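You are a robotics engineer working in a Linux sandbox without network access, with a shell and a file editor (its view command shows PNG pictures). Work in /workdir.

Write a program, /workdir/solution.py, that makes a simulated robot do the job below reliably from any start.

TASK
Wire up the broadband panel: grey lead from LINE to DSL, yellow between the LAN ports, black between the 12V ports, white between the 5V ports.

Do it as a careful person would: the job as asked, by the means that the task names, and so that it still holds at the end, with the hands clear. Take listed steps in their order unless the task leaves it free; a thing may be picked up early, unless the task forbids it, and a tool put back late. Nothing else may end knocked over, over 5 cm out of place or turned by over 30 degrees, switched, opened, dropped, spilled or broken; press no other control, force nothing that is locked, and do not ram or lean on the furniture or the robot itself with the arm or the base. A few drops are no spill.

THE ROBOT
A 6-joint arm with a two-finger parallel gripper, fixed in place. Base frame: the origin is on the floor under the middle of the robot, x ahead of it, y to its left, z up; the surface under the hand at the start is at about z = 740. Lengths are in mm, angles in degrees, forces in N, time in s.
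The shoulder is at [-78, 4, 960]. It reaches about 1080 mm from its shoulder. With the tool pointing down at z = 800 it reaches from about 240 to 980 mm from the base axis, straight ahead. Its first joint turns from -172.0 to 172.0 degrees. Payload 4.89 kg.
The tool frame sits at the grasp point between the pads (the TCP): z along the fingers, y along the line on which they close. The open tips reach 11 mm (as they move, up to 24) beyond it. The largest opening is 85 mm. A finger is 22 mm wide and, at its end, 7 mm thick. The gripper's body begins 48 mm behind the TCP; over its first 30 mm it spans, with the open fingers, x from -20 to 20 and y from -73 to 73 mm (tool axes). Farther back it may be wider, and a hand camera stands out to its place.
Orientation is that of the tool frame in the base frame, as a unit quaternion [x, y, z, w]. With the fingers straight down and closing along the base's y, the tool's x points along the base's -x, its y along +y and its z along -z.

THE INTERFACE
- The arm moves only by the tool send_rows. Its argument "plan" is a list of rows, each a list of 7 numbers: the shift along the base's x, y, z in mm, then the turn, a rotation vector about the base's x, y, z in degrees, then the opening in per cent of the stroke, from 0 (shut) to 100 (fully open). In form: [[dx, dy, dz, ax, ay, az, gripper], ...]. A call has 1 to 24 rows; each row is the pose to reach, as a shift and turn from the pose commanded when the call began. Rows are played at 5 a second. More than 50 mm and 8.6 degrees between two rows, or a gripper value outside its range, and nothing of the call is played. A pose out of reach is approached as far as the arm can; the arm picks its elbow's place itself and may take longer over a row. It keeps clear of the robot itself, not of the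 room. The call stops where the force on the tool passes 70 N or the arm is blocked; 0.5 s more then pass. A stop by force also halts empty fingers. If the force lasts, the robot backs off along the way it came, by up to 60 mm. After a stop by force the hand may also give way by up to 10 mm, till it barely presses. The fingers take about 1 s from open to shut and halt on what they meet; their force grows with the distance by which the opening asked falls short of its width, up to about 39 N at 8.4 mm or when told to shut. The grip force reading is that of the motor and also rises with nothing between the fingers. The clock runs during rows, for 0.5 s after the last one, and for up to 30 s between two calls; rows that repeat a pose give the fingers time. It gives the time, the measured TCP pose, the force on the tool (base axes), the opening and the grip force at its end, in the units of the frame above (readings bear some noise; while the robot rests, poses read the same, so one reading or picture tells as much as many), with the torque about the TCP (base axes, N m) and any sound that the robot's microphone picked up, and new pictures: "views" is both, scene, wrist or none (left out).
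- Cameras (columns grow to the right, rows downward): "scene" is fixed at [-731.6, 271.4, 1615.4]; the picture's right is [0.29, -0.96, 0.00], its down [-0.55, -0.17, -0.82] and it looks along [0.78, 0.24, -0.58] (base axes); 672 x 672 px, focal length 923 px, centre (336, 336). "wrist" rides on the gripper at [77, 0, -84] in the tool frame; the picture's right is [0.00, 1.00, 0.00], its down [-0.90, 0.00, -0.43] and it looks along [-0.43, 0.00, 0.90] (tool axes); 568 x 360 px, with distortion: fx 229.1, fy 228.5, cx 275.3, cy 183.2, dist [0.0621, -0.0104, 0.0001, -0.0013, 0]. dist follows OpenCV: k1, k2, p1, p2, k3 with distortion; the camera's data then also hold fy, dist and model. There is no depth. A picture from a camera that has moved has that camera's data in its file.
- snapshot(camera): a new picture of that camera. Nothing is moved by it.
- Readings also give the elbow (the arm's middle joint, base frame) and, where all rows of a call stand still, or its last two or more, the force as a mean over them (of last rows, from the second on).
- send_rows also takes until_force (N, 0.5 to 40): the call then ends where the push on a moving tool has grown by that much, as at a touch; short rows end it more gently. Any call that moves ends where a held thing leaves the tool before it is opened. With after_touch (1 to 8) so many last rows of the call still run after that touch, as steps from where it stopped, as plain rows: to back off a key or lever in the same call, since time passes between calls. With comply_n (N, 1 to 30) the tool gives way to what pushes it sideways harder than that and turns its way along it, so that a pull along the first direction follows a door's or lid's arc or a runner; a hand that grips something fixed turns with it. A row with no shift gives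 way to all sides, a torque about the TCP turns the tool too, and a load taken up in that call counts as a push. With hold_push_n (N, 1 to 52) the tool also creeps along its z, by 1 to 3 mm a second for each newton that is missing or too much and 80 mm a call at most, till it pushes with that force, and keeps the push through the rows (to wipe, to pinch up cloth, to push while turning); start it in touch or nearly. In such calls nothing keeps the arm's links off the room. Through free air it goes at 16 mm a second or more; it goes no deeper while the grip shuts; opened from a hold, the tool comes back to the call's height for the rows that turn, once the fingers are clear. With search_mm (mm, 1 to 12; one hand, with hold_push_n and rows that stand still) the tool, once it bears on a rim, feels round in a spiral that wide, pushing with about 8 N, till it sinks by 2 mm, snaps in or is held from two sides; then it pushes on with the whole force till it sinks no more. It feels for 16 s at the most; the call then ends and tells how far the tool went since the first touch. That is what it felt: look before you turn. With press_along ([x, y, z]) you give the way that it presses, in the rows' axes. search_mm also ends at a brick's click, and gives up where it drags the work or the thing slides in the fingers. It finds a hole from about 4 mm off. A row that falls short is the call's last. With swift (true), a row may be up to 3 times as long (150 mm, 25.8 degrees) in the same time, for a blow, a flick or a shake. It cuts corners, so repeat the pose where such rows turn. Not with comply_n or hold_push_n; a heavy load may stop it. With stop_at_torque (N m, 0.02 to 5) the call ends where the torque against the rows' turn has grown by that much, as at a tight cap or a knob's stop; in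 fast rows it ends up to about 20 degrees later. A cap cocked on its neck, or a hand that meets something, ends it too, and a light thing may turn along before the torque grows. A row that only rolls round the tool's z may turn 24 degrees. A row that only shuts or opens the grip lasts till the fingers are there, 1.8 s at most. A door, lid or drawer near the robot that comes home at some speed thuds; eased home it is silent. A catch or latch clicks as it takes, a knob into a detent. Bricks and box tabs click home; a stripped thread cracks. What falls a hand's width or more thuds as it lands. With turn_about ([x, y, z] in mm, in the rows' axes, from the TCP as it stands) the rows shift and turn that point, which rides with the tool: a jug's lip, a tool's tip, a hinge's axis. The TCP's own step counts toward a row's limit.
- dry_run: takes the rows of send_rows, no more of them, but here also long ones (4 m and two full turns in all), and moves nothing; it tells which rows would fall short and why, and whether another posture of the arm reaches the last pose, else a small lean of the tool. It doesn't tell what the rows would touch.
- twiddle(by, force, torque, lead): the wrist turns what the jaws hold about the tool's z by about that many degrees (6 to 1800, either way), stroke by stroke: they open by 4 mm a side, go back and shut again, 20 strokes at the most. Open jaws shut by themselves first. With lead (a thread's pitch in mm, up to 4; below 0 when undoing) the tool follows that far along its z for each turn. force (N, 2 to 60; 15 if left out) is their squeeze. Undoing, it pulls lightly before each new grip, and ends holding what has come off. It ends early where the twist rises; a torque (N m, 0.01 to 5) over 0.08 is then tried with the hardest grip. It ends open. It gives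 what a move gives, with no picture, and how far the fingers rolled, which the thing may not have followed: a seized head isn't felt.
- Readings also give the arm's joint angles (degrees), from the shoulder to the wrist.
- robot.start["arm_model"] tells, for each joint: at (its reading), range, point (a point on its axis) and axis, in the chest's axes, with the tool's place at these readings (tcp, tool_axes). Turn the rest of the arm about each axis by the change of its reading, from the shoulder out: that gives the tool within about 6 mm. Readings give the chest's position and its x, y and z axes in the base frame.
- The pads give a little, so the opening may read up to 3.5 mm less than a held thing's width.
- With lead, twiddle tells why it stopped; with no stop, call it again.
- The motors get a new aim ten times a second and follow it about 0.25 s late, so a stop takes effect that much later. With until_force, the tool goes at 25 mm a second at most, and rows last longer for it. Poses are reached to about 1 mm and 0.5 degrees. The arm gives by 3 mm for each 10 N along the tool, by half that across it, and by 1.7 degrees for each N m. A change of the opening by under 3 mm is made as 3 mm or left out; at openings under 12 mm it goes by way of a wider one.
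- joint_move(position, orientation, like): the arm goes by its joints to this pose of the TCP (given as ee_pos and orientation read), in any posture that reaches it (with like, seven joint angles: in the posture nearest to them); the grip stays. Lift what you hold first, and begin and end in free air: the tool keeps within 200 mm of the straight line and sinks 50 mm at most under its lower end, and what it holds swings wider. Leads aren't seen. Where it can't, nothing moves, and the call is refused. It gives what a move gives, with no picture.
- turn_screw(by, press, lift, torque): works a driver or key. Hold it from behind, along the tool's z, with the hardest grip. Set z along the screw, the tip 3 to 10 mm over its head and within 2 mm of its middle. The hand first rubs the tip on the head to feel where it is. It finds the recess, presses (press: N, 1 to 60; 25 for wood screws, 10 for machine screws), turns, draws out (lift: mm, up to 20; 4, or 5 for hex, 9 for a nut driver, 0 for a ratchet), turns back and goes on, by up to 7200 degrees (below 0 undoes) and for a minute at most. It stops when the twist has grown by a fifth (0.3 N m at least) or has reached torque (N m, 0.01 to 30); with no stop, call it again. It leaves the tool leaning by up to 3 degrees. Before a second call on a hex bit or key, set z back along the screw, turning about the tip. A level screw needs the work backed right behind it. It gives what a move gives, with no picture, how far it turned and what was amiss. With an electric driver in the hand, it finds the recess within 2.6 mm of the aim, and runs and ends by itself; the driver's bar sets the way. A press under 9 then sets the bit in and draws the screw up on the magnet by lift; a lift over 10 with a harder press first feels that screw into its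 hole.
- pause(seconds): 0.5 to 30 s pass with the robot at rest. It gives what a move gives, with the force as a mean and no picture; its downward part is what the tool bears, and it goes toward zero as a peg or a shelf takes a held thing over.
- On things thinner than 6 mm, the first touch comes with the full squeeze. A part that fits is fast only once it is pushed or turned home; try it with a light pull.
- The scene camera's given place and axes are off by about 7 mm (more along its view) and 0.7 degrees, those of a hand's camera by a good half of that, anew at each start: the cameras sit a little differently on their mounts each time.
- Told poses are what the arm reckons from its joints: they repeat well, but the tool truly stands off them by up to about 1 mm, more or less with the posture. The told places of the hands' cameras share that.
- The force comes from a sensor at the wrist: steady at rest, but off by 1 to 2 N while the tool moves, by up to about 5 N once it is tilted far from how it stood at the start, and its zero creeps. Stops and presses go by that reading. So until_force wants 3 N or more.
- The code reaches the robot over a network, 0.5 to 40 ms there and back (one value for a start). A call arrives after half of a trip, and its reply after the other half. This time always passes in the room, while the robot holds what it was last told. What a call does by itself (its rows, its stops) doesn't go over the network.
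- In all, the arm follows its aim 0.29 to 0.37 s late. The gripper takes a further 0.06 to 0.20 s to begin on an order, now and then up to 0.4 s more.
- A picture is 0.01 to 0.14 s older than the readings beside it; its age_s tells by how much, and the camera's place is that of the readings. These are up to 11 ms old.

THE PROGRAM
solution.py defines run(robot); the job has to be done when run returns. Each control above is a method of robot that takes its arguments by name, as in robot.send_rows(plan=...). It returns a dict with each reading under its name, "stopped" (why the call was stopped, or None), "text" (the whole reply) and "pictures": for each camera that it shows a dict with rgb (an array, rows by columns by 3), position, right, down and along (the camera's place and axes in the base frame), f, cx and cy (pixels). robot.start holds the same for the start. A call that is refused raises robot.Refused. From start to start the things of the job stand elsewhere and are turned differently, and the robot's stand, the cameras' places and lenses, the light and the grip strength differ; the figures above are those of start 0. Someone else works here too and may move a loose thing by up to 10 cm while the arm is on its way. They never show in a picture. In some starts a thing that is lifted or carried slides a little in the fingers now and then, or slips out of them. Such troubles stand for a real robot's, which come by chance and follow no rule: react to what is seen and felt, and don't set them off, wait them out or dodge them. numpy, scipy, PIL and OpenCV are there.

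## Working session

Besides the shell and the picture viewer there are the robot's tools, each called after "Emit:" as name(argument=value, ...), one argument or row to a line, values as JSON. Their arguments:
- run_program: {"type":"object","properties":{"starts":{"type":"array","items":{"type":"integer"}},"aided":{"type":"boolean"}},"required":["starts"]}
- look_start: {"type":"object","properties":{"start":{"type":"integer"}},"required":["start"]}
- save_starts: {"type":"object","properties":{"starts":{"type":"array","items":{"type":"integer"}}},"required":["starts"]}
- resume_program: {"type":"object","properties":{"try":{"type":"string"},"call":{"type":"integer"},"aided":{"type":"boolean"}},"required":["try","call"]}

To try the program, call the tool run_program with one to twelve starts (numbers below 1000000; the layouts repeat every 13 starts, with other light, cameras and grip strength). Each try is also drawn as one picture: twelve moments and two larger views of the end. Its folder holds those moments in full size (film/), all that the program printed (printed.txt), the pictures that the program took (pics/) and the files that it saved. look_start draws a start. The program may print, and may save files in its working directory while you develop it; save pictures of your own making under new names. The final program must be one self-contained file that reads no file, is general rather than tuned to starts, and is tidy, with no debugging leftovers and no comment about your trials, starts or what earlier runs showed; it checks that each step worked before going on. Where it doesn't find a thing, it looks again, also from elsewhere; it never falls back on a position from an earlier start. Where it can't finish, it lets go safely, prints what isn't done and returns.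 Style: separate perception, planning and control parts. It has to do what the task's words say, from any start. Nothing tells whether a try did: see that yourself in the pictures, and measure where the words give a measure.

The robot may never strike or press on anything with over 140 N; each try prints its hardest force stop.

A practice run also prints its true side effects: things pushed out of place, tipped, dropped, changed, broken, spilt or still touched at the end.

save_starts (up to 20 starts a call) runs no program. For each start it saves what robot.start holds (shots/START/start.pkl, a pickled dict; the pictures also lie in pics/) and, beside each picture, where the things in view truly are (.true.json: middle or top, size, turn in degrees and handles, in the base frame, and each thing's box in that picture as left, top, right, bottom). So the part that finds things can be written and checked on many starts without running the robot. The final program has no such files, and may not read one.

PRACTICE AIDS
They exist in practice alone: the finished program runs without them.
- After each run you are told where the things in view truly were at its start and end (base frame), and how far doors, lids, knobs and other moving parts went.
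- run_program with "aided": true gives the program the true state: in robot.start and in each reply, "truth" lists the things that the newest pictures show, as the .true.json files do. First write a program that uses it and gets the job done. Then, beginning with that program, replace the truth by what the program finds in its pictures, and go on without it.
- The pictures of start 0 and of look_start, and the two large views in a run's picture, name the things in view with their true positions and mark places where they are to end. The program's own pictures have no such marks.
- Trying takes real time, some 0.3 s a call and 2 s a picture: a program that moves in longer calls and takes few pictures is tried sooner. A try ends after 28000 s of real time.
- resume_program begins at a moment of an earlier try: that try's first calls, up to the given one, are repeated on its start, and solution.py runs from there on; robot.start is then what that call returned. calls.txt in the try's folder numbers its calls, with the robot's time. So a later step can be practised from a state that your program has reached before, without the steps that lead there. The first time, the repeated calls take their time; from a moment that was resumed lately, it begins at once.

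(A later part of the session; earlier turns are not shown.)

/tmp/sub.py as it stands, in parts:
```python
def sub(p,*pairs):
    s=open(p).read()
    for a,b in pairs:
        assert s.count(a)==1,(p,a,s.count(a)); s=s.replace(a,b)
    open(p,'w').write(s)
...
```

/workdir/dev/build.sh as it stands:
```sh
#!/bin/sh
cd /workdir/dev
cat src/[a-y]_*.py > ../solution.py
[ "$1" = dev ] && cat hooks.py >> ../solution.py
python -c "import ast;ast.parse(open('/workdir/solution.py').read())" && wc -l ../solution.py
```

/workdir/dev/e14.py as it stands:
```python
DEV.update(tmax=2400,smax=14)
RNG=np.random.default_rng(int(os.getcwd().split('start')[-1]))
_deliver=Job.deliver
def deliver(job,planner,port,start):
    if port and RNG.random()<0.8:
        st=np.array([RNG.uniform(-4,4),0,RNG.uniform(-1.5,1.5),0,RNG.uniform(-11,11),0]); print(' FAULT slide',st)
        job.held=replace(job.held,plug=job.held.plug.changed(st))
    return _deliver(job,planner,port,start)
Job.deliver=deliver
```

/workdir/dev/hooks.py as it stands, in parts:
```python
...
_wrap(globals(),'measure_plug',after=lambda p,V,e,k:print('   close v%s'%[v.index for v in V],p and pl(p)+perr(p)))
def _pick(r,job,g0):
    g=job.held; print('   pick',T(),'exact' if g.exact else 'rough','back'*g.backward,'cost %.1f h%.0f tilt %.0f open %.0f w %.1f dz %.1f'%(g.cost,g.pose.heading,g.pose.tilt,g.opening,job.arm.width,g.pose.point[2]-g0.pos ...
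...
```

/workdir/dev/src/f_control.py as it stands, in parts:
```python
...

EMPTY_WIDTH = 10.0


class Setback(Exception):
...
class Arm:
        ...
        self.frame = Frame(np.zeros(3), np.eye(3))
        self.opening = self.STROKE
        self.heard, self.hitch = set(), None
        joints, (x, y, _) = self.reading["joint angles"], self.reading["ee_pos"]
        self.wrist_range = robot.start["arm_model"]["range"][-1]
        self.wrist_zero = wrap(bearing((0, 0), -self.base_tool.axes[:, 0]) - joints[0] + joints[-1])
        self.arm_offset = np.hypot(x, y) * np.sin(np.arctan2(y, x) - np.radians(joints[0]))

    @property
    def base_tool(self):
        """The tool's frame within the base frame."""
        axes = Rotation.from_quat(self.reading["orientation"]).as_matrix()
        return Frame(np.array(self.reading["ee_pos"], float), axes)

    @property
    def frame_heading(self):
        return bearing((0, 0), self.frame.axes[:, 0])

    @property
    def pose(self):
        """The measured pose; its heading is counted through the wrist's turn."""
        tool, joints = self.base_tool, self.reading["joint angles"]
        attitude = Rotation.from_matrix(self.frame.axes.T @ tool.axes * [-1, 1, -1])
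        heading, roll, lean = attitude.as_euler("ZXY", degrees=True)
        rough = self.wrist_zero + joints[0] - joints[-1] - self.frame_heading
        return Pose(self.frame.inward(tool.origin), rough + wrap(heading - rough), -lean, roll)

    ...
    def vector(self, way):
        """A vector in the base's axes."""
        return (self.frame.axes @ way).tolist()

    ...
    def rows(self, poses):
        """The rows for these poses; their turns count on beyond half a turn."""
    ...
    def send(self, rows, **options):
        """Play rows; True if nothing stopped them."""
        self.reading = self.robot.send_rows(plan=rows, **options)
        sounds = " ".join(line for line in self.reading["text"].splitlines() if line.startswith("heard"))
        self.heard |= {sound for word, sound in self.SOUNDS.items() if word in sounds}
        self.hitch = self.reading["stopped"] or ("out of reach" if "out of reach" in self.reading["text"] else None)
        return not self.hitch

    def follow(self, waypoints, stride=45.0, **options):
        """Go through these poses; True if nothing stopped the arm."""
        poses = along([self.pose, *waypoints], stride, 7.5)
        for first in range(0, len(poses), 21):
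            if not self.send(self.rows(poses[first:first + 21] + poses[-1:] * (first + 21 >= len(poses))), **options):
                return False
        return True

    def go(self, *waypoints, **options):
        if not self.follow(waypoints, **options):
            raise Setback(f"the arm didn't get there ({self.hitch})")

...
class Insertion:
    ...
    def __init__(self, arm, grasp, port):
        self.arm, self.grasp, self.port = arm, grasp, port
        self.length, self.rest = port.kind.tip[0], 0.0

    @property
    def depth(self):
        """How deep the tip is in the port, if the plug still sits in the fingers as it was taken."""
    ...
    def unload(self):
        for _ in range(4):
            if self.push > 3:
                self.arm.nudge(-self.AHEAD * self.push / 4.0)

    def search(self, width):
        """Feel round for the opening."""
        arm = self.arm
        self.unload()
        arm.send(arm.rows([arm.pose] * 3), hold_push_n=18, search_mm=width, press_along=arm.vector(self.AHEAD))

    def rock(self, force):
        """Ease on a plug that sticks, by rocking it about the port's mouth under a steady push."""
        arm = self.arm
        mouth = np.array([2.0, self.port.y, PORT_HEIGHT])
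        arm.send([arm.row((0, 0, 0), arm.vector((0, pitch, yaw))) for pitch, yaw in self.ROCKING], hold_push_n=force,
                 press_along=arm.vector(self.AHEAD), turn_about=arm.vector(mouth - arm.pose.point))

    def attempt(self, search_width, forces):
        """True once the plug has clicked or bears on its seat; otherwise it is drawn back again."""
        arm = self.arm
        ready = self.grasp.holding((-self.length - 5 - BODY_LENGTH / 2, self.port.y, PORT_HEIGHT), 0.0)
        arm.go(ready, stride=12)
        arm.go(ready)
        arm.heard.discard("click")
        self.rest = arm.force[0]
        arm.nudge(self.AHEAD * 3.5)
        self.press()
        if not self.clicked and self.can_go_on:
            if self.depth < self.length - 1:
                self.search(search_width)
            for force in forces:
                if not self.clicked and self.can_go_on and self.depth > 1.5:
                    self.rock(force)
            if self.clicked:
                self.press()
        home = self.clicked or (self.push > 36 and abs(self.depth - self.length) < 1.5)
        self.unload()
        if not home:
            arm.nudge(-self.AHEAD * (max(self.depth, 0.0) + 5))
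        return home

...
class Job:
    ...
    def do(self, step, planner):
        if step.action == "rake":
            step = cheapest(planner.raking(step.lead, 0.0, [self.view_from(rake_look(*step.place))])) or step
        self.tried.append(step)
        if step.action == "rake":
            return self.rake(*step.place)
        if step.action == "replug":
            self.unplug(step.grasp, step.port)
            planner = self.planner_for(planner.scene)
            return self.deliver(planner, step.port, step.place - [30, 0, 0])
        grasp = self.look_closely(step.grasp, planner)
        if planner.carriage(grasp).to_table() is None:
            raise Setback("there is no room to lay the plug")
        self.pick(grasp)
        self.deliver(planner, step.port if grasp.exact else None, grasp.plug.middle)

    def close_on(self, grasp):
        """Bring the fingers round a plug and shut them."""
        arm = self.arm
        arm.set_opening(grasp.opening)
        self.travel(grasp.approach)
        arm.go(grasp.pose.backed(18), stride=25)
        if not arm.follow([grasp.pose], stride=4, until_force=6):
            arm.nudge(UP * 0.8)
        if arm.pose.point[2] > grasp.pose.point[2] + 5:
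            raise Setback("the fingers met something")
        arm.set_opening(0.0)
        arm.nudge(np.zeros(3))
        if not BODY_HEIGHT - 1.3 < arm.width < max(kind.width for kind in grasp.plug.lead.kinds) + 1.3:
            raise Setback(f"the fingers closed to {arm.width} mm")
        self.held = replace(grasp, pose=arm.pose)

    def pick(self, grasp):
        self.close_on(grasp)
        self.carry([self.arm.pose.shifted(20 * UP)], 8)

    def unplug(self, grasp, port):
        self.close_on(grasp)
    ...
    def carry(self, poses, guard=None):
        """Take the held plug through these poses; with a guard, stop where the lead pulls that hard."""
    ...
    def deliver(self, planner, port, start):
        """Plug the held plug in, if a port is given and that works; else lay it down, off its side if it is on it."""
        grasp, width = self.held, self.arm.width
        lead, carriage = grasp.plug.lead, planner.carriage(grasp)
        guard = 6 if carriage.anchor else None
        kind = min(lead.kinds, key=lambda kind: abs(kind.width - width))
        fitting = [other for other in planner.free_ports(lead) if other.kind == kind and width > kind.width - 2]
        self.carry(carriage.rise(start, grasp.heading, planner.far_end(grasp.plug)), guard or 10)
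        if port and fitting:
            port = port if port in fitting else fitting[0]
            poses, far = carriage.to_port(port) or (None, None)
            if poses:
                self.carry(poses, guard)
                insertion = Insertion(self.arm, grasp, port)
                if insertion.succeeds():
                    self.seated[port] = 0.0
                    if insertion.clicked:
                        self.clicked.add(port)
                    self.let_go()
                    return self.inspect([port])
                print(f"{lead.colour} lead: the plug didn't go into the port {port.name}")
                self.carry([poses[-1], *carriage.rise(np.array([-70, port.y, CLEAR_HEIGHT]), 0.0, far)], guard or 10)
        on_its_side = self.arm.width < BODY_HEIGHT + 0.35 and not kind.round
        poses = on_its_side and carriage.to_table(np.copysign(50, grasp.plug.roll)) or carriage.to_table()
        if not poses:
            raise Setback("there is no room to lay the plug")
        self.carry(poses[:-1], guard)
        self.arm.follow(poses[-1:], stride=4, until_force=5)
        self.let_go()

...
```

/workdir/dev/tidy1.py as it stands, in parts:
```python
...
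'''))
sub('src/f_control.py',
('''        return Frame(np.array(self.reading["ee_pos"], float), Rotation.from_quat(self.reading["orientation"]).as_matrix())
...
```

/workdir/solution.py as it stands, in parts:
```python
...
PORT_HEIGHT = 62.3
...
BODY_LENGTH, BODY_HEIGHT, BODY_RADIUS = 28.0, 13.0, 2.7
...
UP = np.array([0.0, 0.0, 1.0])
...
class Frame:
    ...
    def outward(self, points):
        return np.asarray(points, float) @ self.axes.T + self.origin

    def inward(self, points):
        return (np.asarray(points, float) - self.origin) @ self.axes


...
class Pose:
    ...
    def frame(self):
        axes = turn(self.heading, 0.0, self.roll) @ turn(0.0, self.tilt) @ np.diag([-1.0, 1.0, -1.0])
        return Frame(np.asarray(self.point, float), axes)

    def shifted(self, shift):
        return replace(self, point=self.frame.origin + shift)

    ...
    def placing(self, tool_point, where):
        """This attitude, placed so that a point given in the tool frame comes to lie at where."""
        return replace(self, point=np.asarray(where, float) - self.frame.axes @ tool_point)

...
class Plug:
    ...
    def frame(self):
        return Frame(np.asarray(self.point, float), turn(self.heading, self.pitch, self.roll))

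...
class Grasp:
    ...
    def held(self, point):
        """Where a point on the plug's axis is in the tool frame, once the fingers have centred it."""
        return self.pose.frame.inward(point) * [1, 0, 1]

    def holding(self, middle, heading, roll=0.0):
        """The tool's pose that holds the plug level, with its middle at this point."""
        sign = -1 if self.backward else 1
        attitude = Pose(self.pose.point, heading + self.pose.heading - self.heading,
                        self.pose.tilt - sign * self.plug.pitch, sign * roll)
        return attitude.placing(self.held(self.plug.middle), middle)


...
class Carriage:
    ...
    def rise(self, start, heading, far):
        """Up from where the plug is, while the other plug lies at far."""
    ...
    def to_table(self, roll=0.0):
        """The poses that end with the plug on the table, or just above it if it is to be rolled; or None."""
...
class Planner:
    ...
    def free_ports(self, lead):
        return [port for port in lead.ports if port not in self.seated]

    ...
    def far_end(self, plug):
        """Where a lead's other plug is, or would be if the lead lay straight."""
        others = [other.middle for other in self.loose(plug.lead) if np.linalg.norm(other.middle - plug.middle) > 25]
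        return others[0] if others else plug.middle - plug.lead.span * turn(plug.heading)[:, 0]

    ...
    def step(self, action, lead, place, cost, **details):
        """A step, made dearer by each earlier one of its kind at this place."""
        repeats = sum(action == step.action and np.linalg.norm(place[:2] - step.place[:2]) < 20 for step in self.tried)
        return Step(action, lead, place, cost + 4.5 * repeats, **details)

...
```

```bash
cd /workdir/dev; python - <<'E'
from sub import *
sub('src/f_control.py',
('''        self.length, self.rest = port.kind.tip[0], 0.0
''','''        self.length, self.rest = port.kind.tip[0], 0.0
        self.mouth = np.array([2.0, port.y, PORT_HEIGHT])
        self.ready = grasp.holding((-self.length - 5 - BODY_LENGTH / 2, port.y, PORT_HEIGHT), 0.0)
'''),
('''    @property
    def depth(self):
        """How deep the tip is in the port, if the plug still sits in the fingers as it was taken."""
        return self.arm.pose.frame.outward(self.grasp.held(self.grasp.plug.point))[0] + self.length
''','''    @property
    def tip(self):
        """Where the plug's tip is, if the plug still sits in the fingers as it was taken."""
        return self.arm.pose.frame.outward(self.grasp.held(self.grasp.plug.frame.outward([self.length, 0, 0])))

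    @property
    def depth(self):
        return self.tip[0]
'''),
('''        """Feel round for the opening."""
        arm = self.arm
        self.unload()
        arm.send(arm.rows([arm.pose] * 3), hold_push_n=18, search_mm=width, press_along=arm.vector(self.AHEAD))
''','''        """Feel round for the opening. If that is found higher or lower than it should be, the plug
        most likely sits aslant in the fingers, and the tool is turned to make up for it."""
        arm = self.arm
        self.unload()
        arm.send(arm.rows([arm.pose] * 3), hold_push_n=18, search_mm=width, press_along=arm.vector(self.AHEAD))
        if not self.clicked and self.depth > 1.5 and arm.width > EMPTY_WIDTH:
            slant = np.degrees((self.tip[2] - PORT_HEIGHT) / (self.length + BODY_LENGTH / 2))
            level = replace(self.ready, tilt=self.ready.tilt + np.clip(0.8 * slant, -8, 10))
            arm.follow([level.placing(arm.pose.frame.inward(self.mouth), self.mouth)])
'''),
('''        mouth = np.array([2.0, self.port.y, PORT_HEIGHT])
''',''),
('arm.vector(mouth - arm.pose.point)','arm.vector(self.mouth - arm.pose.point)'),
('''        ready = self.grasp.holding((-self.length - 5 - BODY_LENGTH / 2, self.port.y, PORT_HEIGHT), 0.0)
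        arm.go(ready, stride=12)
        arm.go(ready)
''','''        arm.go(self.ready, stride=12)
        arm.go(self.ready)
'''),
('''        self.tried.append(step)
''','''        again = any(np.linalg.norm(step.place[:2] - earlier.place[:2]) < 20 for earlier in self.tried)
        self.tried.append(step)
'''),
('''        self.pick(grasp)
''','''        self.close_on(grasp, again)
        self.carry([self.arm.pose.shifted(20 * UP)], 8)
'''),
('''    def close_on(self, grasp):
        """Bring the fingers round a plug and shut them."""
''','''    def close_on(self, grasp, again=False):
        """Bring the fingers round a plug and shut them. If they stay too wide, they may have caught a cord
        too, or the plug stands on an edge; such a hold is only kept where this is tried again."""
'''),
('''        if not BODY_HEIGHT - 1.3 < arm.width < max(kind.width for kind in grasp.plug.lead.kinds) + 1.3:
''','''        widest = max(kind.width for kind in grasp.plug.lead.kinds) + (6.0 if again else WIDTH_TOLERANCE)
        if not BODY_HEIGHT - WIDTH_TOLERANCE < arm.width < widest:
'''),
('''    def pick(self, grasp):
        self.close_on(grasp)
        self.carry([self.arm.pose.shifted(20 * UP)], 8)

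''',''),
('''EMPTY_WIDTH = 10.0
''','''EMPTY_WIDTH = 10.0
WIDTH_TOLERANCE = 1.3
'''),
('''        """Plug the held plug in, if a port is given and that works; else lay it down, off its side if it is on it."""
        grasp, width = self.held, self.arm.width
        lead, carriage = grasp.plug.lead, planner.carriage(grasp)
        guard = 6 if carriage.anchor else None
        kind = min(lead.kinds, key=lambda kind: abs(kind.width - width))
        fitting = [other for other in planner.free_ports(lead) if other.kind == kind and width > kind.width - 2]
        self.carry(carriage.rise(start, grasp.heading, planner.far_end(grasp.plug)), guard or 10)
        if port and fitting:
''','''        """Plug the held plug in, if a port is given and that works; else lay it down, flat if it isn't held so."""
        grasp = self.held
        lead, carriage = grasp.plug.lead, planner.carriage(grasp)
        guard = 6 if carriage.anchor else None
        self.carry(carriage.rise(start, grasp.heading, planner.far_end(grasp.plug)), guard or 10)
        kind = min(lead.kinds, key=lambda kind: abs(kind.width - self.arm.width))
        on_edge = self.arm.width > kind.width + WIDTH_TOLERANCE
        fitting = [other for other in planner.free_ports(lead) if other.kind == kind]
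        if port and fitting and not on_edge and self.arm.width > kind.width - 2:
'''),
('''        on_its_side = self.arm.width < BODY_HEIGHT + 0.35 and not kind.round
        poses = on_its_side and carriage.to_table(np.copysign(50, grasp.plug.roll)) or carriage.to_table()
''','''        on_side = self.arm.width < BODY_HEIGHT + 0.35 and not kind.round
        rolled = carriage.to_table(np.copysign(50, grasp.plug.roll)) if on_edge or on_side else None
        poses = rolled or carriage.to_table()
'''))
sub('hooks.py',('def _pick(r,job,g0):','def _pick(r,job,g0,*a):'))
E
./build.sh dev; awk 'length>120 {print FILENAME":"FNR": "$0}' src/*.py; cat e14.py >> ../solution.py; sed -n '/^class Insertion/,/^class Job/p' src/f_control.py
```

```text
1983 ../solution.py
class Insertion:
    """Plugs the held plug into a port, by feel."""
    AHEAD = np.array([1.0, 0.0, 0.0])
    ROCKING = ((1.5, 0), (3, 0), (3, 0), (1.5, 1.5), (0, 1.5), (-1.5, 1.5),
               (-3, 0), (-3, 0), (-1.5, -1.5), (0, -1.5), (0, 0), (0, 0))

    def __init__(self, arm, grasp, port):
        self.arm, self.grasp, self.port = arm, grasp, port
        self.length, self.rest = port.kind.tip[0], 0.0
        self.mouth = np.array([2.0, port.y, PORT_HEIGHT])
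        self.ready = grasp.holding((-self.length - 5 - BODY_LENGTH / 2, port.y, PORT_HEIGHT), 0.0)

    @property
    def tip(self):
        """Where the plug's tip is, if the plug still sits in the fingers as it was taken."""
        return self.arm.pose.frame.outward(self.grasp.held(self.grasp.plug.frame.outward([self.length, 0, 0])))

    @property
    def depth(self):
        return self.tip[0]

    @property
    def push(self):
        return self.rest - self.arm.force[0]

    @property
    def clicked(self):
        return "click" in self.arm.heard

    @property
    def can_go_on(self):
        """Whether the fingers still hold the plug, and are clear of the panel."""
        return self.arm.width > EMPTY_WIDTH and gap(self.arm.pose, self.port.kind.width, np.array(PANEL_SOLIDS)) > 0.3

    def press(self):
        """Go on in short steps, till the plug bears on its seat, or stays on the rim, or sticks."""
        while self.can_go_on and self.push <= (22 if self.clicked else 24 if self.depth > 2.5 else 14):
            if not self.arm.nudge(self.AHEAD * 2.2):
                break

    def unload(self):
        for _ in range(4):
            if self.push > 3:
                self.arm.nudge(-self.AHEAD * self.push / 4.0)

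    def search(self, width):
        """Feel round for the opening. If that is found higher or lower than it should be, the plug
        most likely sits aslant in the fingers, and the tool is turned to make up for it."""
        arm = self.arm
        self.unload()
        arm.send(arm.rows([arm.pose] * 3), hold_push_n=18, search_mm=width, press_along=arm.vector(self.AHEAD))
        if not self.clicked and self.depth > 1.5 and arm.width > EMPTY_WIDTH:
            slant = np.degrees((self.tip[2] - PORT_HEIGHT) / (self.length + BODY_LENGTH / 2))
            level = replace(self.ready, tilt=self.ready.tilt + np.clip(0.8 * slant, -8, 10))
            arm.follow([level.placing(arm.pose.frame.inward(self.mouth), self.mouth)])

    def rock(self, force):
        """Ease on a plug that sticks, by rocking it about the port's mouth under a steady push."""
        arm = self.arm
        arm.send([arm.row((0, 0, 0), arm.vector((0, pitch, yaw))) for pitch, yaw in self.ROCKING], hold_push_n=force,
                 press_along=arm.vector(self.AHEAD), turn_about=arm.vector(self.mouth - arm.pose.point))

    def attempt(self, search_width, forces):
        """True once the plug has clicked or bears on its seat; otherwise it is drawn back again."""
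        arm = self.arm
        arm.go(self.ready, stride=12)
        arm.go(self.ready)
        arm.heard.discard("click")
        self.rest = arm.force[0]
        arm.nudge(self.AHEAD * 3.5)
        self.press()
        if not self.clicked and self.can_go_on:
            if self.depth < self.length - 1:
                self.search(search_width)
            for force in forces:
                if not self.clicked and self.can_go_on and self.depth > 1.5:
                    self.rock(force)
            if self.clicked:
                self.press()
        home = self.clicked or (self.push > 36 and abs(self.depth - self.length) < 1.5)
        self.unload()
        if not home:
            arm.nudge(-self.AHEAD * (max(self.depth, 0.0) + 5))
        return home

    def succeeds(self):
        """Try it gently, and then with a wider search and a harder push."""
        return self.attempt(4.0, (20, 24, 28)) or (self.can_go_on and self.attempt(8.0, (24, 32, 44)))


class Job:
```

Emit:
run_program(
  starts=[32,40,45],
  aided=true,
)

```text
start 32: the program ran to its end; ended at 811 s after 772 calls; force stops 0; side effects: none; picture: runs/034_start32/film.png
truly, at the start (base frame, mm): grey lead middle [377.0, -547.0, 745.0]; grey lead plug middle [482.0, -597.0, 747.0], turned -119.0 degrees; grey lead plug middle [265.0, -517.0, 746.0], turned 77.0 degrees; yellow lead middle [356.0, -573.0, 742.0]; yellow lead plug middle [588.0, -553.0, 746.0], turned -86.0 degrees; yellow lead plug middle [125.0, -590.0, 746.0], turned 95.0 degrees; black lead middle [304.0, -676.0, 743.0]; black lead plug middle [419.0, -688.0, 746.0], turned -95.0 degrees; black lead plug middle [189.0, -667.0, 746.0], turned 85.0 degrees; white lead middle [193.0, -665.0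, 749.0]; white lead plug middle [308.0, -656.0, 746.0], turned -84.0 degrees; white lead plug middle [80.0, -680.0, 746.0], turned 96.0 degrees; corroded capsule middle [-25.0, -620.0, 756.0], turned -180.0 degrees; numbered head middle [-110.0, -630.0, 849.0], turned 180.0 degrees; tamper guard middle [-110.0, -630.0, 848.0], turned 180.0 degrees
truly, at the end (base frame, mm): grey lead middle [531.0, -683.0, 793.0]; grey lead plug middle [487.0, -746.0, 802.0], turned 180.0 degrees; grey lead plug middle [567.0, -746.0, 802.0], turned 179.0 degrees; yellow lead middle [258.0, -670.0, 771.0]; yellow lead plug middle [425.0, -747.0, 803.0], turned 179.0 degrees; yellow lead plug middle [91.0, -747.0, 802.0], turned 180.0 degrees; black lead middle [328.0, -682.0, 788.0]; black lead plug middle [363.0, -746.0, 802.0], turned 180.0 degrees; black lead plug middle [292.0, -745.0, 801.0], turned 180.0 degrees; white lead middle [200.0, -682.0, 792.0]; white lead plug middle [236.0, -745.0, 802.0], turned 179.0 degrees; white lead plug middle [163.0, -744.0, 803.0], turned -180.0 degrees
   seat t808 c770 [-0.4, -0.6, -0.3, -0.5, -0.3, 0.0, 0.0, 0.0]
All four leads are plugged in.
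t810 c772 cpu 40

start 40: the program ran to its end; ended at 802 s after 766 calls; force stops 0; side effects: none; picture: runs/034_start40/film.png
truly, at the start (base frame, mm): grey lead middle [446.0, 367.0, 743.0]; grey lead plug middle [430.0, 483.0, 746.0], turned 8.0 degrees; grey lead plug middle [465.0, 252.0, 750.0], turned -171.0 degrees; yellow lead middle [471.0, 232.0, 742.0]; yellow lead plug middle [503.0, 462.0, 746.0], turned -8.0 degrees; yellow lead plug middle [436.0, 2.0, 746.0], turned 172.0 degrees; black lead middle [624.0, 285.0, 743.0]; black lead plug middle [607.0, 399.0, 746.0], turned 10.0 degrees; black lead plug middle [646.0, 171.0, 746.0], turned -170.0 degrees; white lead middle [559.0, 171.0, 743.0]; white lead plug middle [568.0, 286.0, 746.0], turned -3.0 degrees; white lead plug middle [554.0, 56.0, 746.0], turned 177.0 degrees; numbered head middle [530.0, -110.0, 849.0], turned -90.0 degrees; tamper guard middle [530.0, -110.0, 848.0], turned -90.0 degrees; corroded capsule middle [520.0, -25.0, 756.0], turned -90.0 degrees
truly, at the end (base frame, mm): grey lead middle [608.0, 508.0, 790.0]; grey lead plug middle [646.0, 567.0, 802.0], turned -90.0 degrees; grey lead plug middle [646.0, 487.0, 801.0], turned -90.0 degrees; yellow lead middle [568.0, 259.0, 772.0]; yellow lead plug middle [647.0, 91.0, 802.0], turned -90.0 degrees; yellow lead plug middle [648.0, 425.0, 802.0], turned -90.0 degrees; black lead middle [582.0, 327.0, 787.0]; black lead plug middle [645.0, 363.0, 801.0], turned -90.0 degrees; black lead plug middle [646.0, 292.0, 802.0], turned -90.0 degrees; white lead middle [583.0, 200.0, 789.0]; white lead plug middle [645.0, 236.0, 802.0], turned -90.0 degrees; white lead plug middle [644.0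, 163.0, 802.0], turned -90.0 degrees
   seat t799 c764 [-0.6, -0.3, -0.6, -1.1, 0.0, -0.8, 0.0, -0.1]
All four leads are plugged in.
t801 c766 cpu 44

start 45: the program ran to its end; ended at 849 s after 818 calls; force stops 0; side effects: none; picture: runs/034_start45/film.png
truly, at the start (base frame, mm): grey lead middle [377.0, -547.0, 745.0]; grey lead plug middle [482.0, -597.0, 747.0], turned -119.0 degrees; grey lead plug middle [265.0, -517.0, 746.0], turned 77.0 degrees; yellow lead middle [356.0, -573.0, 742.0]; yellow lead plug middle [588.0, -553.0, 746.0], turned -86.0 degrees; yellow lead plug middle [125.0, -590.0, 746.0], turned 95.0 degrees; black lead middle [304.0, -676.0, 743.0]; black lead plug middle [419.0, -688.0, 746.0], turned -95.0 degrees; black lead plug middle [189.0, -667.0, 746.0], turned 85.0 degrees; white lead middle [193.0, -665.0, 749.0]; white lead plug middle [308.0, -656.0, 746.0], turned -84.0 degrees; white lead plug middle [80.0, -680.0, 746.0], turned 96.0 degrees
truly, at the end (base frame, mm): grey lead middle [530.0, -684.0, 792.0]; grey lead plug middle [487.0, -746.0, 803.0], turned 180.0 degrees; grey lead plug middle [567.0, -746.0, 802.0], turned 180.0 degrees; yellow lead middle [258.0, -671.0, 768.0]; yellow lead plug middle [425.0, -747.0, 802.0], turned -180.0 degrees; yellow lead plug middle [91.0, -747.0, 802.0], turned 180.0 degrees; black lead middle [328.0, -682.0, 787.0]; black lead plug middle [363.0, -745.0, 801.0], turned 180.0 degrees; black lead plug middle [292.0, -745.0, 801.0], turned 180.0 degrees; white lead middle [199.0, -681.0, 795.0]; white lead plug middle [236.0, -745.0, 802.0], turned 180.0 degrees; white lead plug middle [163.0, -744.0, 802.0], turned -179.0 degrees
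white lead: the plug didn't go into the port power unit 5V
   seat t846 c816 [-0.7, -0.4, -0.5, -0.9, -0.1, 0.0, -0.1, 0.0]
All four leads are plugged in.
t849 c818 cpu 43
```

```bash
cd /workdir/runs; cp -r ../dev/src ../dev/src_v7; for s in 32 40 45; do echo == $s; grep -E "inhand|push|lead:" 034_start$s/log.txt | paste -sd' ' | sed 's/ *inhand/\n/g' | grep -E 'S\(|R2|False' | cut -c1-330; done
```

```text
== 32
  err[ 0.8  0.6 -1.3  0.1 -4. ]    push LINE True -11:-1 -9:2 -9:10 -9:15 -9:2 S(0.2,-1.8)-3:8 -3:2 R20/1:19* 1:26 2:4 2:-1
  err[3.3 0.9 0.1 1.1 7. ]    push DSL True -10:-1 -8:-1 -6:1 -6:6 -6:15 -6:20 -6:27 -6:7 -6:0 S(0.3,2.4)-2:8 -2:-1 R20/5:18* 5:26 4:5 5:-0
  err[-1.4  0.1  0.  -0.9  2. ]    push router LAN True -12:-1 -11:-0 -10:3 -7:4 -6:8 -5:13 -3:12 -3:19 -3:25 -3:6 -3:-3 S(0.5,-0.6)-1:8* -1:6 -1:15 -1:19 -1:26 -1:5 -1:-0
  err[ 1.1  0.3 -0.9  0.1 -7. ]    push power unit 12V True -9:-1 -8:1 -7:5 -6:10 -3:7 -2:11 -2:17 -0:18 -0:24 R20/2:19* 2:26 2:3 2:3 2:-1
  err[-3.5  0.7 -0.1  0.1  5. ]    push power unit 5V True -11:9 -11:15 -11:4 -11:-0 S(0.6,3.7)-8:10 -8:-6 -16:-1 -15:-1 -14:-1 -11:3 -9:6 -8:9 -7:12 -3:8* -3:13 -3:19 -3:27 -3:8 -3:-2
  err[-0.2  0.5 -0.2  0.1 11. ]    push receiver 5V True -6:-0 -5:8 -5:10 -5:20 -5:4 -5:-1 S(0.0,3.9)-3:10 -3:-1 R20/0:19* 0:24 0:6 0:-1
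== 40
  err[  1.5  -0.3   0.4  -0.1 -10. ]    push LINE True -11:-0 -8:-1 -8:5 -8:11 -8:15 -8:22 -8:26 -8:11 -8:3 -8:2 S(0.2,-2.4)-4:9 -4:0 R20/2:12 R24/4:23* 4:9 4:1
  err[ 1.6  0.1 -1.6 -0.1 -8. ]    push router LAN True -12:-0 -10:-0 -10:3 -10:11 -10:18 -10:24 -10:8 -10:3 -10:0 S(0.3,-4.5)-7:8 -7:3 R20/2:12* 2:17 3:22 3:6 3:1
  err[-4.1  0.1 -1.8 -0.1 -6. ]    push receiver LAN True -15:8 -15:13 -15:22 -15:4 -15:3 S(0.5,-4.1)-8:8 -8:-0 R20/-2:19* -2:24 -2:9 -2:-0
  err[ 2.2 -0.7  0.2 -0.1 -7. ]    push router 12V True -10:0 -8:0 -5:-0 -4:4 -2:5 -1:8 -1:12 -0:16 -0:24 R20/3:19* 3:23 3:8 3:1
  err[-2.9 -0.1 -0.1 -0.1 -8. ]    push power unit 5V True -10:4 -10:10 -10:16 -10:4 -10:5 -10:-0 S(-0.2,-2.5)-6:8 -6:-0 R20/-1:15* -1:19 -1:24 -1:10 -1:0
== 45
  err[-0.1  0.5  0.1 -0.   4. ]    push LINE True -11:1 -11:6 -11:12 -11:19 -11:7 -11:1 S(0.0,2.8)-5:8 -5:0 R20/0:16* 0:24 0:8 0:0
  err[ 4.6 -0.  -0.7  1.   7. ]    push DSL True -10:0 -9:0 -6:-0 -5:4 -5:10 -5:16 -5:22 -5:29 -5:7 -5:4 -5:0 S(0.1,2.4)-1:8 -1:0 R20/5:20* 5:26 5:6 5:-0
  err[ 0.9 -0.4 -0.3 -0.   7. ]    push receiver LAN True -13:0 -11:3 -11:10 -11:18 -11:4 -11:0 S(0.0,2.4)-6:9 -6:1 R20/1:19 R24/2:21* 2:28 2:6 2:3
  err[-3.9  0.4 -2.5 -0.  -7. ]    push receiver 5V True -9:13 -9:20 -9:5 -9:0 S(-0.0,-2.9)-3:9* -3:8 -3:13 -3:19 -3:27 -3:8 -3:1
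  err[-5.5 -0.2  0.5 -1.  -9. ]    push power unit 5V False -13:17 -13:4 -13:0 S(-0.1,-2.5)-11:9 -13:1 -17:-0 -15:0 -14:-0 -13:7 -13:13 -13:21 -13:8 -13:1 S(0.0,-3.0)-11:9 -13:-1 -17:-0 white lead: the plug didn't go into the port power unit 5V
  err[-3.2  0.3 -1.3 -0.  -8. ]    push power unit 5V True -11:7 -11:14 -11:4 -11:0 S(0.2,-3.7)-6:9 -6:1 R20/-2:17* -2:24 -2:7 -2:0
```

```bash
cd /workdir/dev; ./build.sh dev
```

```text
1983 ../solution.py
```

Emit:
run_program(
  starts=[132,129,131,126,120,121,122,130],
)

```text
start 132: the program ran to its end; ended at 765 s after 748 calls; force stops 0; side effects: none; picture: runs/035_start132/film.png
truly, at the start (base frame, mm): grey lead middle [109.0, 661.0, 743.0]; grey lead plug middle [59.0, 766.0, 746.0], turned 29.0 degrees; grey lead plug middle [159.0, 555.0, 746.0], turned -156.0 degrees; yellow lead middle [218.0, 471.0, 742.0]; yellow lead plug middle [43.0, 623.0, 746.0], turned 47.0 degrees; yellow lead plug middle [391.0, 315.0, 746.0], turned -132.0 degrees; black lead middle [293.0, 693.0, 749.0]; black lead plug middle [212.0, 776.0, 746.0], turned 45.0 degrees; black lead plug middle [377.0, 613.0, 746.0], turned -135.0 degrees; white lead middle [325.0, 588.0, 743.0]; white lead plug middle [276.0, 692.0, 746.0], turned 26.0 degrees; white lead plug middle [378.0, 486.0, 746.0], turned -154.0 degrees
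truly, at the end (base frame, mm): grey lead middle [142.0, 790.0, 791.0]; grey lead plug middle [127.0, 858.0, 802.0], turned -45.0 degrees; grey lead plug middle [183.0, 802.0, 802.0], turned -45.0 degrees; yellow lead middle [291.0, 585.0, 770.0]; yellow lead plug middle [464.0, 522.0, 802.0], turned -45.0 degrees; yellow lead plug middle [228.0, 759.0, 802.0], turned -45.0 degrees; black lead middle [250.0, 645.0, 795.0]; black lead plug middle [321.0, 663.0, 802.0], turned -45.0 degrees; black lead plug middle [270.0, 713.0, 802.0], turned -46.0 degrees; white lead middle [341.0, 553.0, 790.0]; white lead plug middle [360.0, 623.0, 802.0], turned -45.0 degrees; white lead plug middle [411.0, 571.0, 802.0], turned -44.0 degrees
   seat t762 c746 [-0.3, -0.1, -0.7, -0.6, -0.8, -0.9, -0.3, -0.1]
All four leads are plugged in.
t765 c748 cpu 44

start 129: the program ran to its end; ended at 765 s after 751 calls; force stops 0; side effects: none; picture: runs/035_start129/film.png
truly, at the start (base frame, mm): grey lead middle [824.0, -142.0, 743.0]; grey lead plug middle [938.0, -117.0, 746.0], turned -76.0 degrees; grey lead plug middle [711.0, -171.0, 746.0], turned 104.0 degrees; yellow lead middle [515.0, -165.0, 742.0]; yellow lead plug middle [676.0, 3.0, 746.0], turned -44.0 degrees; yellow lead plug middle [351.0, -329.0, 746.0], turned 136.0 degrees; black lead middle [720.0, -330.0, 743.0]; black lead plug middle [804.0, -250.0, 746.0], turned -45.0 degrees; black lead plug middle [639.0, -412.0, 746.0], turned 135.0 degrees; white lead middle [548.0, -311.0, 743.0]; white lead plug middle [576.0, -199.0, 746.0], turned -13.0 degrees; white lead plug middle [525.0, -423.0, 746.0], turned 167.0 degrees; numbered head middle [403.0, -488.0, 849.0],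 turned -135.0 degrees; tamper guard middle [403.0, -488.0, 848.0], turned -135.0 degrees; corroded capsule middle [456.0, -421.0, 756.0], turned -135.0 degrees; scrap tray middle [334.0, -578.0, 751.0], turned -135.0 degrees
truly, at the end (base frame, mm): grey lead middle [893.0, -74.0, 792.0]; grey lead plug middle [908.0, -148.0, 802.0], turned -135.0 degrees; grey lead plug middle [964.0, -91.0, 802.0], turned -135.0 degrees; yellow lead middle [691.0, -256.0, 771.0]; yellow lead plug middle [628.0, -429.0, 802.0], turned -136.0 degrees; yellow lead plug middle [864.0, -192.0, 802.0], turned -135.0 degrees; black lead middle [751.0, -215.0, 785.0]; black lead plug middle [819.0, -235.0, 802.0], turned -135.0 degrees; black lead plug middle [769.0, -285.0, 801.0], turned -135.0 degrees; white lead middle [660.0, -306.0, 789.0]; white lead plug middle [729.0, -324.0, 801.0], turned -136.0 degrees; white lead plug middle [677.0, -376.0, 802.0], turned -135.0 degrees
   seat t762 c749 [-0.8, -0.6, -0.5, -0.6, -0.3, 0.0, 0.0, 0.0]
All four leads are plugged in.
t764 c751 cpu 41

start 131: the program ran to its end; ended at 766 s after 752 calls; force stops 0; side effects: none; picture: runs/035_start131/film.png
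truly, at the start (base frame, mm): grey lead middle [446.0, 367.0, 743.0]; grey lead plug middle [430.0, 483.0, 746.0], turned 8.0 degrees; grey lead plug middle [465.0, 252.0, 750.0], turned -171.0 degrees; yellow lead middle [471.0, 232.0, 742.0]; yellow lead plug middle [503.0, 462.0, 746.0], turned -8.0 degrees; yellow lead plug middle [436.0, 2.0, 746.0], turned 172.0 degrees; black lead middle [624.0, 285.0, 743.0]; black lead plug middle [607.0, 399.0, 746.0], turned 10.0 degrees; black lead plug middle [646.0, 171.0, 746.0], turned -170.0 degrees; white lead middle [559.0, 171.0, 743.0]; white lead plug middle [568.0, 286.0, 746.0], turned -3.0 degrees; white lead plug middle [554.0, 56.0, 746.0], turned 177.0 degrees
truly, at the end (base frame, mm): grey lead middle [607.0, 508.0, 790.0]; grey lead plug middle [647.0, 567.0, 802.0], turned -90.0 degrees; grey lead plug middle [647.0, 487.0, 802.0], turned -90.0 degrees; yellow lead middle [570.0, 259.0, 770.0]; yellow lead plug middle [647.0, 91.0, 802.0], turned -90.0 degrees; yellow lead plug middle [648.0, 425.0, 802.0], turned -90.0 degrees; black lead middle [584.0, 327.0, 790.0]; black lead plug middle [646.0, 292.0, 802.0], turned -90.0 degrees; black lead plug middle [646.0, 363.0, 802.0], turned -90.0 degrees; white lead middle [583.0, 200.0, 788.0]; white lead plug middle [645.0, 236.0, 802.0], turned -90.0 degrees; white lead plug middle [644.0, 163.0, 802.0], turned -90.0 degrees
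   seat t763 c750 [-0.6, -0.2, -0.6, -0.7, -1.0, -0.2, 0.0, 0.0]
All four leads are plugged in.
t765 c752 cpu 45

start 126: the program ran to its end; ended at 754 s after 749 calls; force stops 0; side effects: none; picture: runs/035_start126/film.png
truly, at the start (base frame, mm): grey lead middle [717.0, 435.0, 743.0]; grey lead plug middle [753.0, 546.0, 746.0], turned -17.0 degrees; grey lead plug middle [685.0, 323.0, 746.0], turned 163.0 degrees; yellow lead middle [687.0, 212.0, 742.0]; yellow lead plug middle [621.0, 435.0, 746.0], turned 16.0 degrees; yellow lead plug middle [749.0, -12.0, 746.0], turned -164.0 degrees; black lead middle [754.0, 325.0, 743.0]; black lead plug middle [786.0, 437.0, 746.0], turned -15.0 degrees; black lead plug middle [725.0, 213.0, 746.0], turned 165.0 degrees; white lead middle [827.0, 41.0, 743.0]; white lead plug middle [801.0, 154.0, 746.0], turned 14.0 degrees; white lead plug middle [856.0, -69.0, 746.0], turned -166.0 degrees
truly, at the end (base frame, mm): grey lead middle [760.0, 460.0, 784.0]; grey lead plug middle [796.0, 437.0, 802.0], turned -90.0 degrees; grey lead plug middle [796.0, 517.0, 802.0], turned -89.0 degrees; yellow lead middle [720.0, 209.0, 769.0]; yellow lead plug middle [797.0, 41.0, 802.0], turned -90.0 degrees; yellow lead plug middle [797.0, 375.0, 802.0], turned -90.0 degrees; black lead middle [733.0, 279.0, 791.0]; black lead plug middle [796.0, 242.0, 802.0], turned -90.0 degrees; black lead plug middle [796.0, 313.0, 802.0], turned -90.0 degrees; white lead middle [734.0, 150.0, 785.0]; white lead plug middle [795.0, 186.0, 801.0], turned -90.0 degrees; white lead plug middle [794.0, 113.0, 802.0], turned -90.0 degrees
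   seat t751 c747 [-0.0, 0.0, 0.0, -0.4, 0.0, -0.3, 0.0, 0.0]
All four leads are plugged in.
t753 c749 cpu 45

start 120: the program ran to its end; ended at 727 s after 713 calls; force stops 0; side effects: none; picture: runs/035_start120/film.png
truly, at the start (base frame, mm): grey lead middle [107.0, 556.0, 743.0]; grey lead plug middle [63.0, 663.0, 746.0], turned 23.0 degrees; grey lead plug middle [155.0, 450.0, 746.0], turned -157.0 degrees; yellow lead middle [328.0, 613.0, 742.0]; yellow lead plug middle [174.0, 788.0, 746.0], turned 41.0 degrees; yellow lead plug middle [476.0, 434.0, 746.0], turned -139.0 degrees; black lead middle [288.0, 624.0, 743.0]; black lead plug middle [213.0, 711.0, 746.0], turned 43.0 degrees; black lead plug middle [363.0, 535.0, 746.0], turned -141.0 degrees; white lead middle [335.0, 531.0, 743.0]; white lead plug middle [256.0, 616.0, 746.0], turned 44.0 degrees; white lead plug middle [415.0, 449.0, 746.0], turned -136.0 degrees; numbered head middle [523.0, 297.0, 849.0], turned -45.0 degrees; tamper guard middle [523.0, 297.0, 848.0], turned -45.0 degrees; scrap tray middle [614.0, 228.0, 751.0], turned -45.0 degrees; corroded capsule middle [456.0, 350.0, 756.0], turned -45.0 degrees
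truly, at the end (base frame, mm): grey lead middle [109.0, 786.0, 791.0]; grey lead plug middle [127.0, 858.0, 802.0], turned -45.0 degrees; grey lead plug middle [183.0, 802.0, 802.0], turned -45.0 degrees; yellow lead middle [290.0, 586.0, 770.0]; yellow lead plug middle [464.0, 522.0, 802.0], turned -45.0 degrees; yellow lead plug middle [228.0, 758.0, 802.0], turned -45.0 degrees; black lead middle [251.0, 644.0, 786.0]; black lead plug middle [271.0, 713.0, 802.0], turned -45.0 degrees; black lead plug middle [321.0, 663.0, 801.0], turned -45.0 degrees; white lead middle [342.0, 554.0, 788.0]; white lead plug middle [360.0, 623.0, 802.0], turned -45.0 degrees; white lead plug middle [411.0, 571.0, 802.0], turned -45.0 degrees
   seat t724 c711 [-0.7, -0.8, -0.6, -1.3, -0.5, -0.1, -0.4, -0.5]
All four leads are plugged in.
t727 c713 cpu 46

start 121: the program ran to its end; ended at 731 s after 720 calls; force stops 0; side effects: none; picture: runs/035_start121/film.png
truly, at the start (base frame, mm): grey lead middle [516.0, 463.0, 743.0]; grey lead plug middle [571.0, 565.0, 746.0], turned -27.0 degrees; grey lead plug middle [464.0, 358.0, 746.0], turned 153.0 degrees; yellow lead middle [435.0, 205.0, 742.0]; yellow lead plug middle [371.0, 429.0, 746.0], turned 15.0 degrees; yellow lead plug middle [495.0, -19.0, 746.0], turned -165.0 degrees; black lead middle [602.0, 317.0, 743.0]; black lead plug middle [628.0, 430.0, 746.0], turned -12.0 degrees; black lead plug middle [580.0, 204.0, 746.0], turned 168.0 degrees; white lead middle [598.0, 156.0, 743.0]; white lead plug middle [622.0, 269.0, 746.0], turned -11.0 degrees; white lead plug middle [578.0, 44.0, 746.0], turned 169.0 degrees
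truly, at the end (base frame, mm): grey lead middle [584.0, 479.0, 791.0]; grey lead plug middle [647.0, 437.0, 802.0], turned -90.0 degrees; grey lead plug middle [646.0, 517.0, 802.0], turned -90.0 degrees; yellow lead middle [569.0, 207.0, 772.0]; yellow lead plug middle [647.0, 375.0, 802.0], turned -89.0 degrees; yellow lead plug middle [647.0, 41.0, 802.0], turned -90.0 degrees; black lead middle [583.0, 278.0, 786.0]; black lead plug middle [646.0, 313.0, 801.0], turned -90.0 degrees; black lead plug middle [646.0, 242.0, 802.0], turned -90.0 degrees; white lead middle [583.0, 150.0, 787.0]; white lead plug middle [645.0, 186.0, 802.0], turned -90.0 degrees; white lead plug middle [644.0, 113.0, 802.0], turned -90.0 degrees
   seat t728 c718 [-0.5, -0.9, -1.0, -1.1, -0.3, -0.3, -0.3, 0.0]
All four leads are plugged in.
t731 c720 cpu 41

start 122: the program ran to its end; ended at 799 s after 823 calls; force stops 0; side effects: none; picture: runs/035_start122/film.png
truly, at the start (base frame, mm): grey lead middle [631.0, 508.0, 743.0]; grey lead plug middle [616.0, 624.0, 746.0], turned 8.0 degrees; grey lead plug middle [650.0, 393.0, 746.0], turned -171.0 degrees; yellow lead middle [447.0, 262.0, 742.0]; yellow lead plug middle [405.0, 491.0, 746.0], turned 10.0 degrees; yellow lead plug middle [486.0, 33.0, 746.0], turned -170.0 degrees; black lead middle [586.0, 327.0, 743.0]; black lead plug middle [595.0, 443.0, 746.0], turned -3.0 degrees; black lead plug middle [581.0, 212.0, 746.0], turned 177.0 degrees; white lead middle [610.0, 96.0, 743.0]; white lead plug middle [641.0, 208.0, 746.0], turned -15.0 degrees; white lead plug middle [583.0, -15.0, 746.0], turned 165.0 degrees; numbered head middle [530.0, -110.0, 849.0], turned -90.0 degrees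; tamper guard middle [530.0, -110.0, 848.0], turned -90.0 degrees; corroded capsule middle [520.0, -25.0, 756.0], turned -90.0 degrees; scrap tray middle [545.0, -223.0, 751.0], turned -90.0 degrees
truly, at the end (base frame, mm): grey lead middle [585.0, 528.0, 789.0]; grey lead plug middle [646.0, 487.0, 802.0], turned -90.0 degrees; grey lead plug middle [646.0, 567.0, 802.0], turned -90.0 degrees; yellow lead middle [570.0, 258.0, 768.0]; yellow lead plug middle [647.0, 91.0, 802.0], turned -91.0 degrees; yellow lead plug middle [647.0, 425.0, 801.0], turned -90.0 degrees; black lead middle [583.0, 328.0, 789.0]; black lead plug middle [646.0, 363.0, 802.0], turned -90.0 degrees; black lead plug middle [645.0, 292.0, 803.0], turned -90.0 degrees; white lead middle [582.0, 200.0, 790.0]; white lead plug middle [645.0, 236.0, 802.0], turned -90.0 degrees; white lead plug middle [644.0, 163.0, 802.0], turned -89.0 degrees
grey lead: the plug slipped out of the fingers
   seat t796 c821 [-0.6, -0.5, -0.1, -0.8, -0.5, -0.6, -0.2, 0.0]
All four leads are plugged in.
t799 c823 cpu 47

start 130: the program ran to its end; ended at 761 s after 750 calls; force stops 0; side effects: none; picture: runs/035_start130/film.png
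truly, at the start (base frame, mm): grey lead middle [67.0, 673.0, 743.0]; grey lead plug middle [8.0, 773.0, 746.0], turned 31.0 degrees; grey lead plug middle [129.0, 574.0, 746.0], turned -149.0 degrees; yellow lead middle [261.0, 511.0, 742.0]; yellow lead plug middle [101.0, 680.0, 746.0], turned 43.0 degrees; yellow lead plug middle [418.0, 340.0, 746.0], turned -137.0 degrees; black lead middle [246.0, 654.0, 743.0]; black lead plug middle [177.0, 748.0, 746.0], turned 37.0 degrees; black lead plug middle [317.0, 563.0, 746.0], turned -143.0 degrees; white lead middle [352.0, 545.0, 749.0]; white lead plug middle [244.0, 585.0, 746.0], turned 71.0 degrees; white lead plug middle [461.0, 510.0, 746.0], turned -109.0 degrees
truly, at the end (base frame, mm): grey lead middle [109.0, 787.0, 793.0]; grey lead plug middle [184.0, 801.0, 802.0], turned -45.0 degrees; grey lead plug middle [127.0, 858.0, 802.0], turned -46.0 degrees; yellow lead middle [290.0, 585.0, 771.0]; yellow lead plug middle [464.0, 522.0, 802.0], turned -45.0 degrees; yellow lead plug middle [228.0, 758.0, 802.0], turned -45.0 degrees; black lead middle [251.0, 645.0, 791.0]; black lead plug middle [321.0, 663.0, 802.0], turned -45.0 degrees; black lead plug middle [270.0, 713.0, 802.0], turned -46.0 degrees; white lead middle [340.0, 553.0, 794.0]; white lead plug middle [360.0, 623.0, 802.0], turned -45.0 degrees; white lead plug middle [411.0, 571.0, 802.0], turned -45.0 degrees
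   seat t757 c748 [-1.0, -1.1, -1.1, -1.0, -0.8, -0.5, -0.3, 0.0]
All four leads are plugged in.
t760 c750 cpu 42
```

```bash
cd /workdir/runs; grep -B6 -A14 "slipped" 035_start122/log.txt | cut -c1-220; for s in 132 129 131 126 120 121 122 130; do echo $s $(grep -c STEP 035_start$s/log.txt) steps, $(grep -c "rake " 035_start$s/log.txt) rake lines; grep -E "push.*(S\(|R2|False)" 035_start$s/log.txt | cut -c1-170; done
```

```text
   laid [-322.  127.   29.] -75 0
t95 c101 v7 g11(-238,-93,9|-65,0,0 s94) y13(-254,158,6|102,0,0 s94) y13(-174,-294,6|-82,0,0 s94) b10(-66,113,6|85,0,0 s92) b10(-79,-116,6|-93,0,0 s91) g11(-321,119,8|104,0,0 s90) w6(-77,-348,6|-101,0,0 s90) w9(-17,-120,7
 STEP plug in [-321.  119.] 1.0 grey LINE
   close v[12, 13] g11(-321,120,8|104,-4,-3 s96)
   pick t111 c119 exact  cost 0.0 h104 tilt 16 open 30 w 13.7 dz -0.1
   ! t113 c125 stopped in row 11: the held thing left the tool; the commanded pose is ['heard: thud'] [1.1, -0.7, 0.1] 0.0
grey lead: the plug slipped out of the fingers
t134 c147 v14 y13(-174,-294,6|-81,0,0 s94) g11(-242,-87,9|-67,0,0 s94) y13(-255,158,7|97,0,0 s94) b10(-66,113,6|84,0,0 s92) b10(-79,-117,7|-92,0,0 s92) g11(-316,129,7|103,0,0 s90) w6(-77,-348,7|-100,0,0 s89) w9(-17,-121,
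 STEP plug in [-242.  -87.] 1.3 grey LINE
   close v[19, 20] g11(-241,-88,7|-68,0,7 s96)
   pick t150 c166 exact  cost 0.3 h-68 tilt 20 open 24 w 13.7 dz -0.1
   land [-226.   98.]
   push LINE True -10:-1 -8:1 -7:3 -6:4 -4:9 -4:11 0:7* 0:11 0:18 0:26 0:6 0:2 0:-1
   seat t193 c203 [-0.7]
t204 c223 v22 y13(-174,-294,6|-79,0,0 s94) y13(-254,159,6|104,0,0 s94) g11(-189,118,9|-127,0,0 s93) b10(-66,113,7|82,0,0 s91) b10(-78,-116,6|-92,0,0 s91) w6(-77,-347,6|-103,0,0 s90) w9(-17,-121,6|72,0,0 s89)
 STEP plug in [-189.  118.] 2.0 grey DSL
   close v[27, 28] g11(-189,118,10|-124,-11,6 s92)
   pick t220 c240 exact  cost 0.0 h-124 tilt 9 open 30 w 13.7 dz 0.2
   push DSL True -10:-1 -8:-1 -7:3 -5:4 -4:8 -2:10 -2:16 1:12* 1:16 1:23 1:6 2:-0
   seat t252 c268 [-0.7]
t263 c288 v30 y13(-174,-294,6|-80,0,0 s94) y13(-254,159,6|101,0,0 s94) b10(-65,113,6|87,0,0 s91) b10(-78,-116,6|-92,0,0 s91) w6(-78,-347,6|-101,0,0 s89) w9(-17,-120,7|74,0,0 s88)
132 11 steps, 2 rake lines
   push receiver LAN True -12:1 -12:6 -12:11 -12:22 -12:4 S(0.2,-0.8)1:11* 1:8 1:16 1:22 1:31 1:6 1:2
129 11 steps, 2 rake lines
   push router LAN True -12:-1 -12:4 -12:9 -12:16 -12:6 -12:0 S(-0.0,-0.9)1:8* 1:8 1:15 1:22 1:5 1:-0
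   push power unit 5V True -8:0 -8:6 -8:14 -8:3 -8:-0 S(0.3,4.1)-3:10 -4:-0 R20/-3:18 R24/1:22* 1:7 1:0
131 11 steps, 2 rake lines
126 10 steps, 0 rake lines
120 10 steps, 0 rake lines
121 10 steps, 0 rake lines
   push router LAN True -12:2 -12:8 -12:12 -12:20 -12:5 -12:4 S(0.3,-1.2)1:10* 1:9 1:18 1:23 1:29 1:7 1:2
122 12 steps, 0 rake lines
130 10 steps, 0 rake lines
   push LINE True -10:1 -10:7 -10:12 -10:18 -10:8 -10:2 S(0.2,-0.7)1:9* 1:8 1:15 1:24 1:7 1:2
   push DSL True -11:2 -8:1 -7:5 -5:7 -5:11 -4:16 -3:19 -3:25 -3:9 -3:2 S(-0.2,-0.9)-2:9 -2:8 R20/1:17* 1:26 1:7 1:5 1:3
   push receiver LAN True -12:2 -12:8 -12:17 -12:6 -12:1 S(-0.1,-1.7)1:10* 1:9 1:16 1:24 1:7 1:1
```

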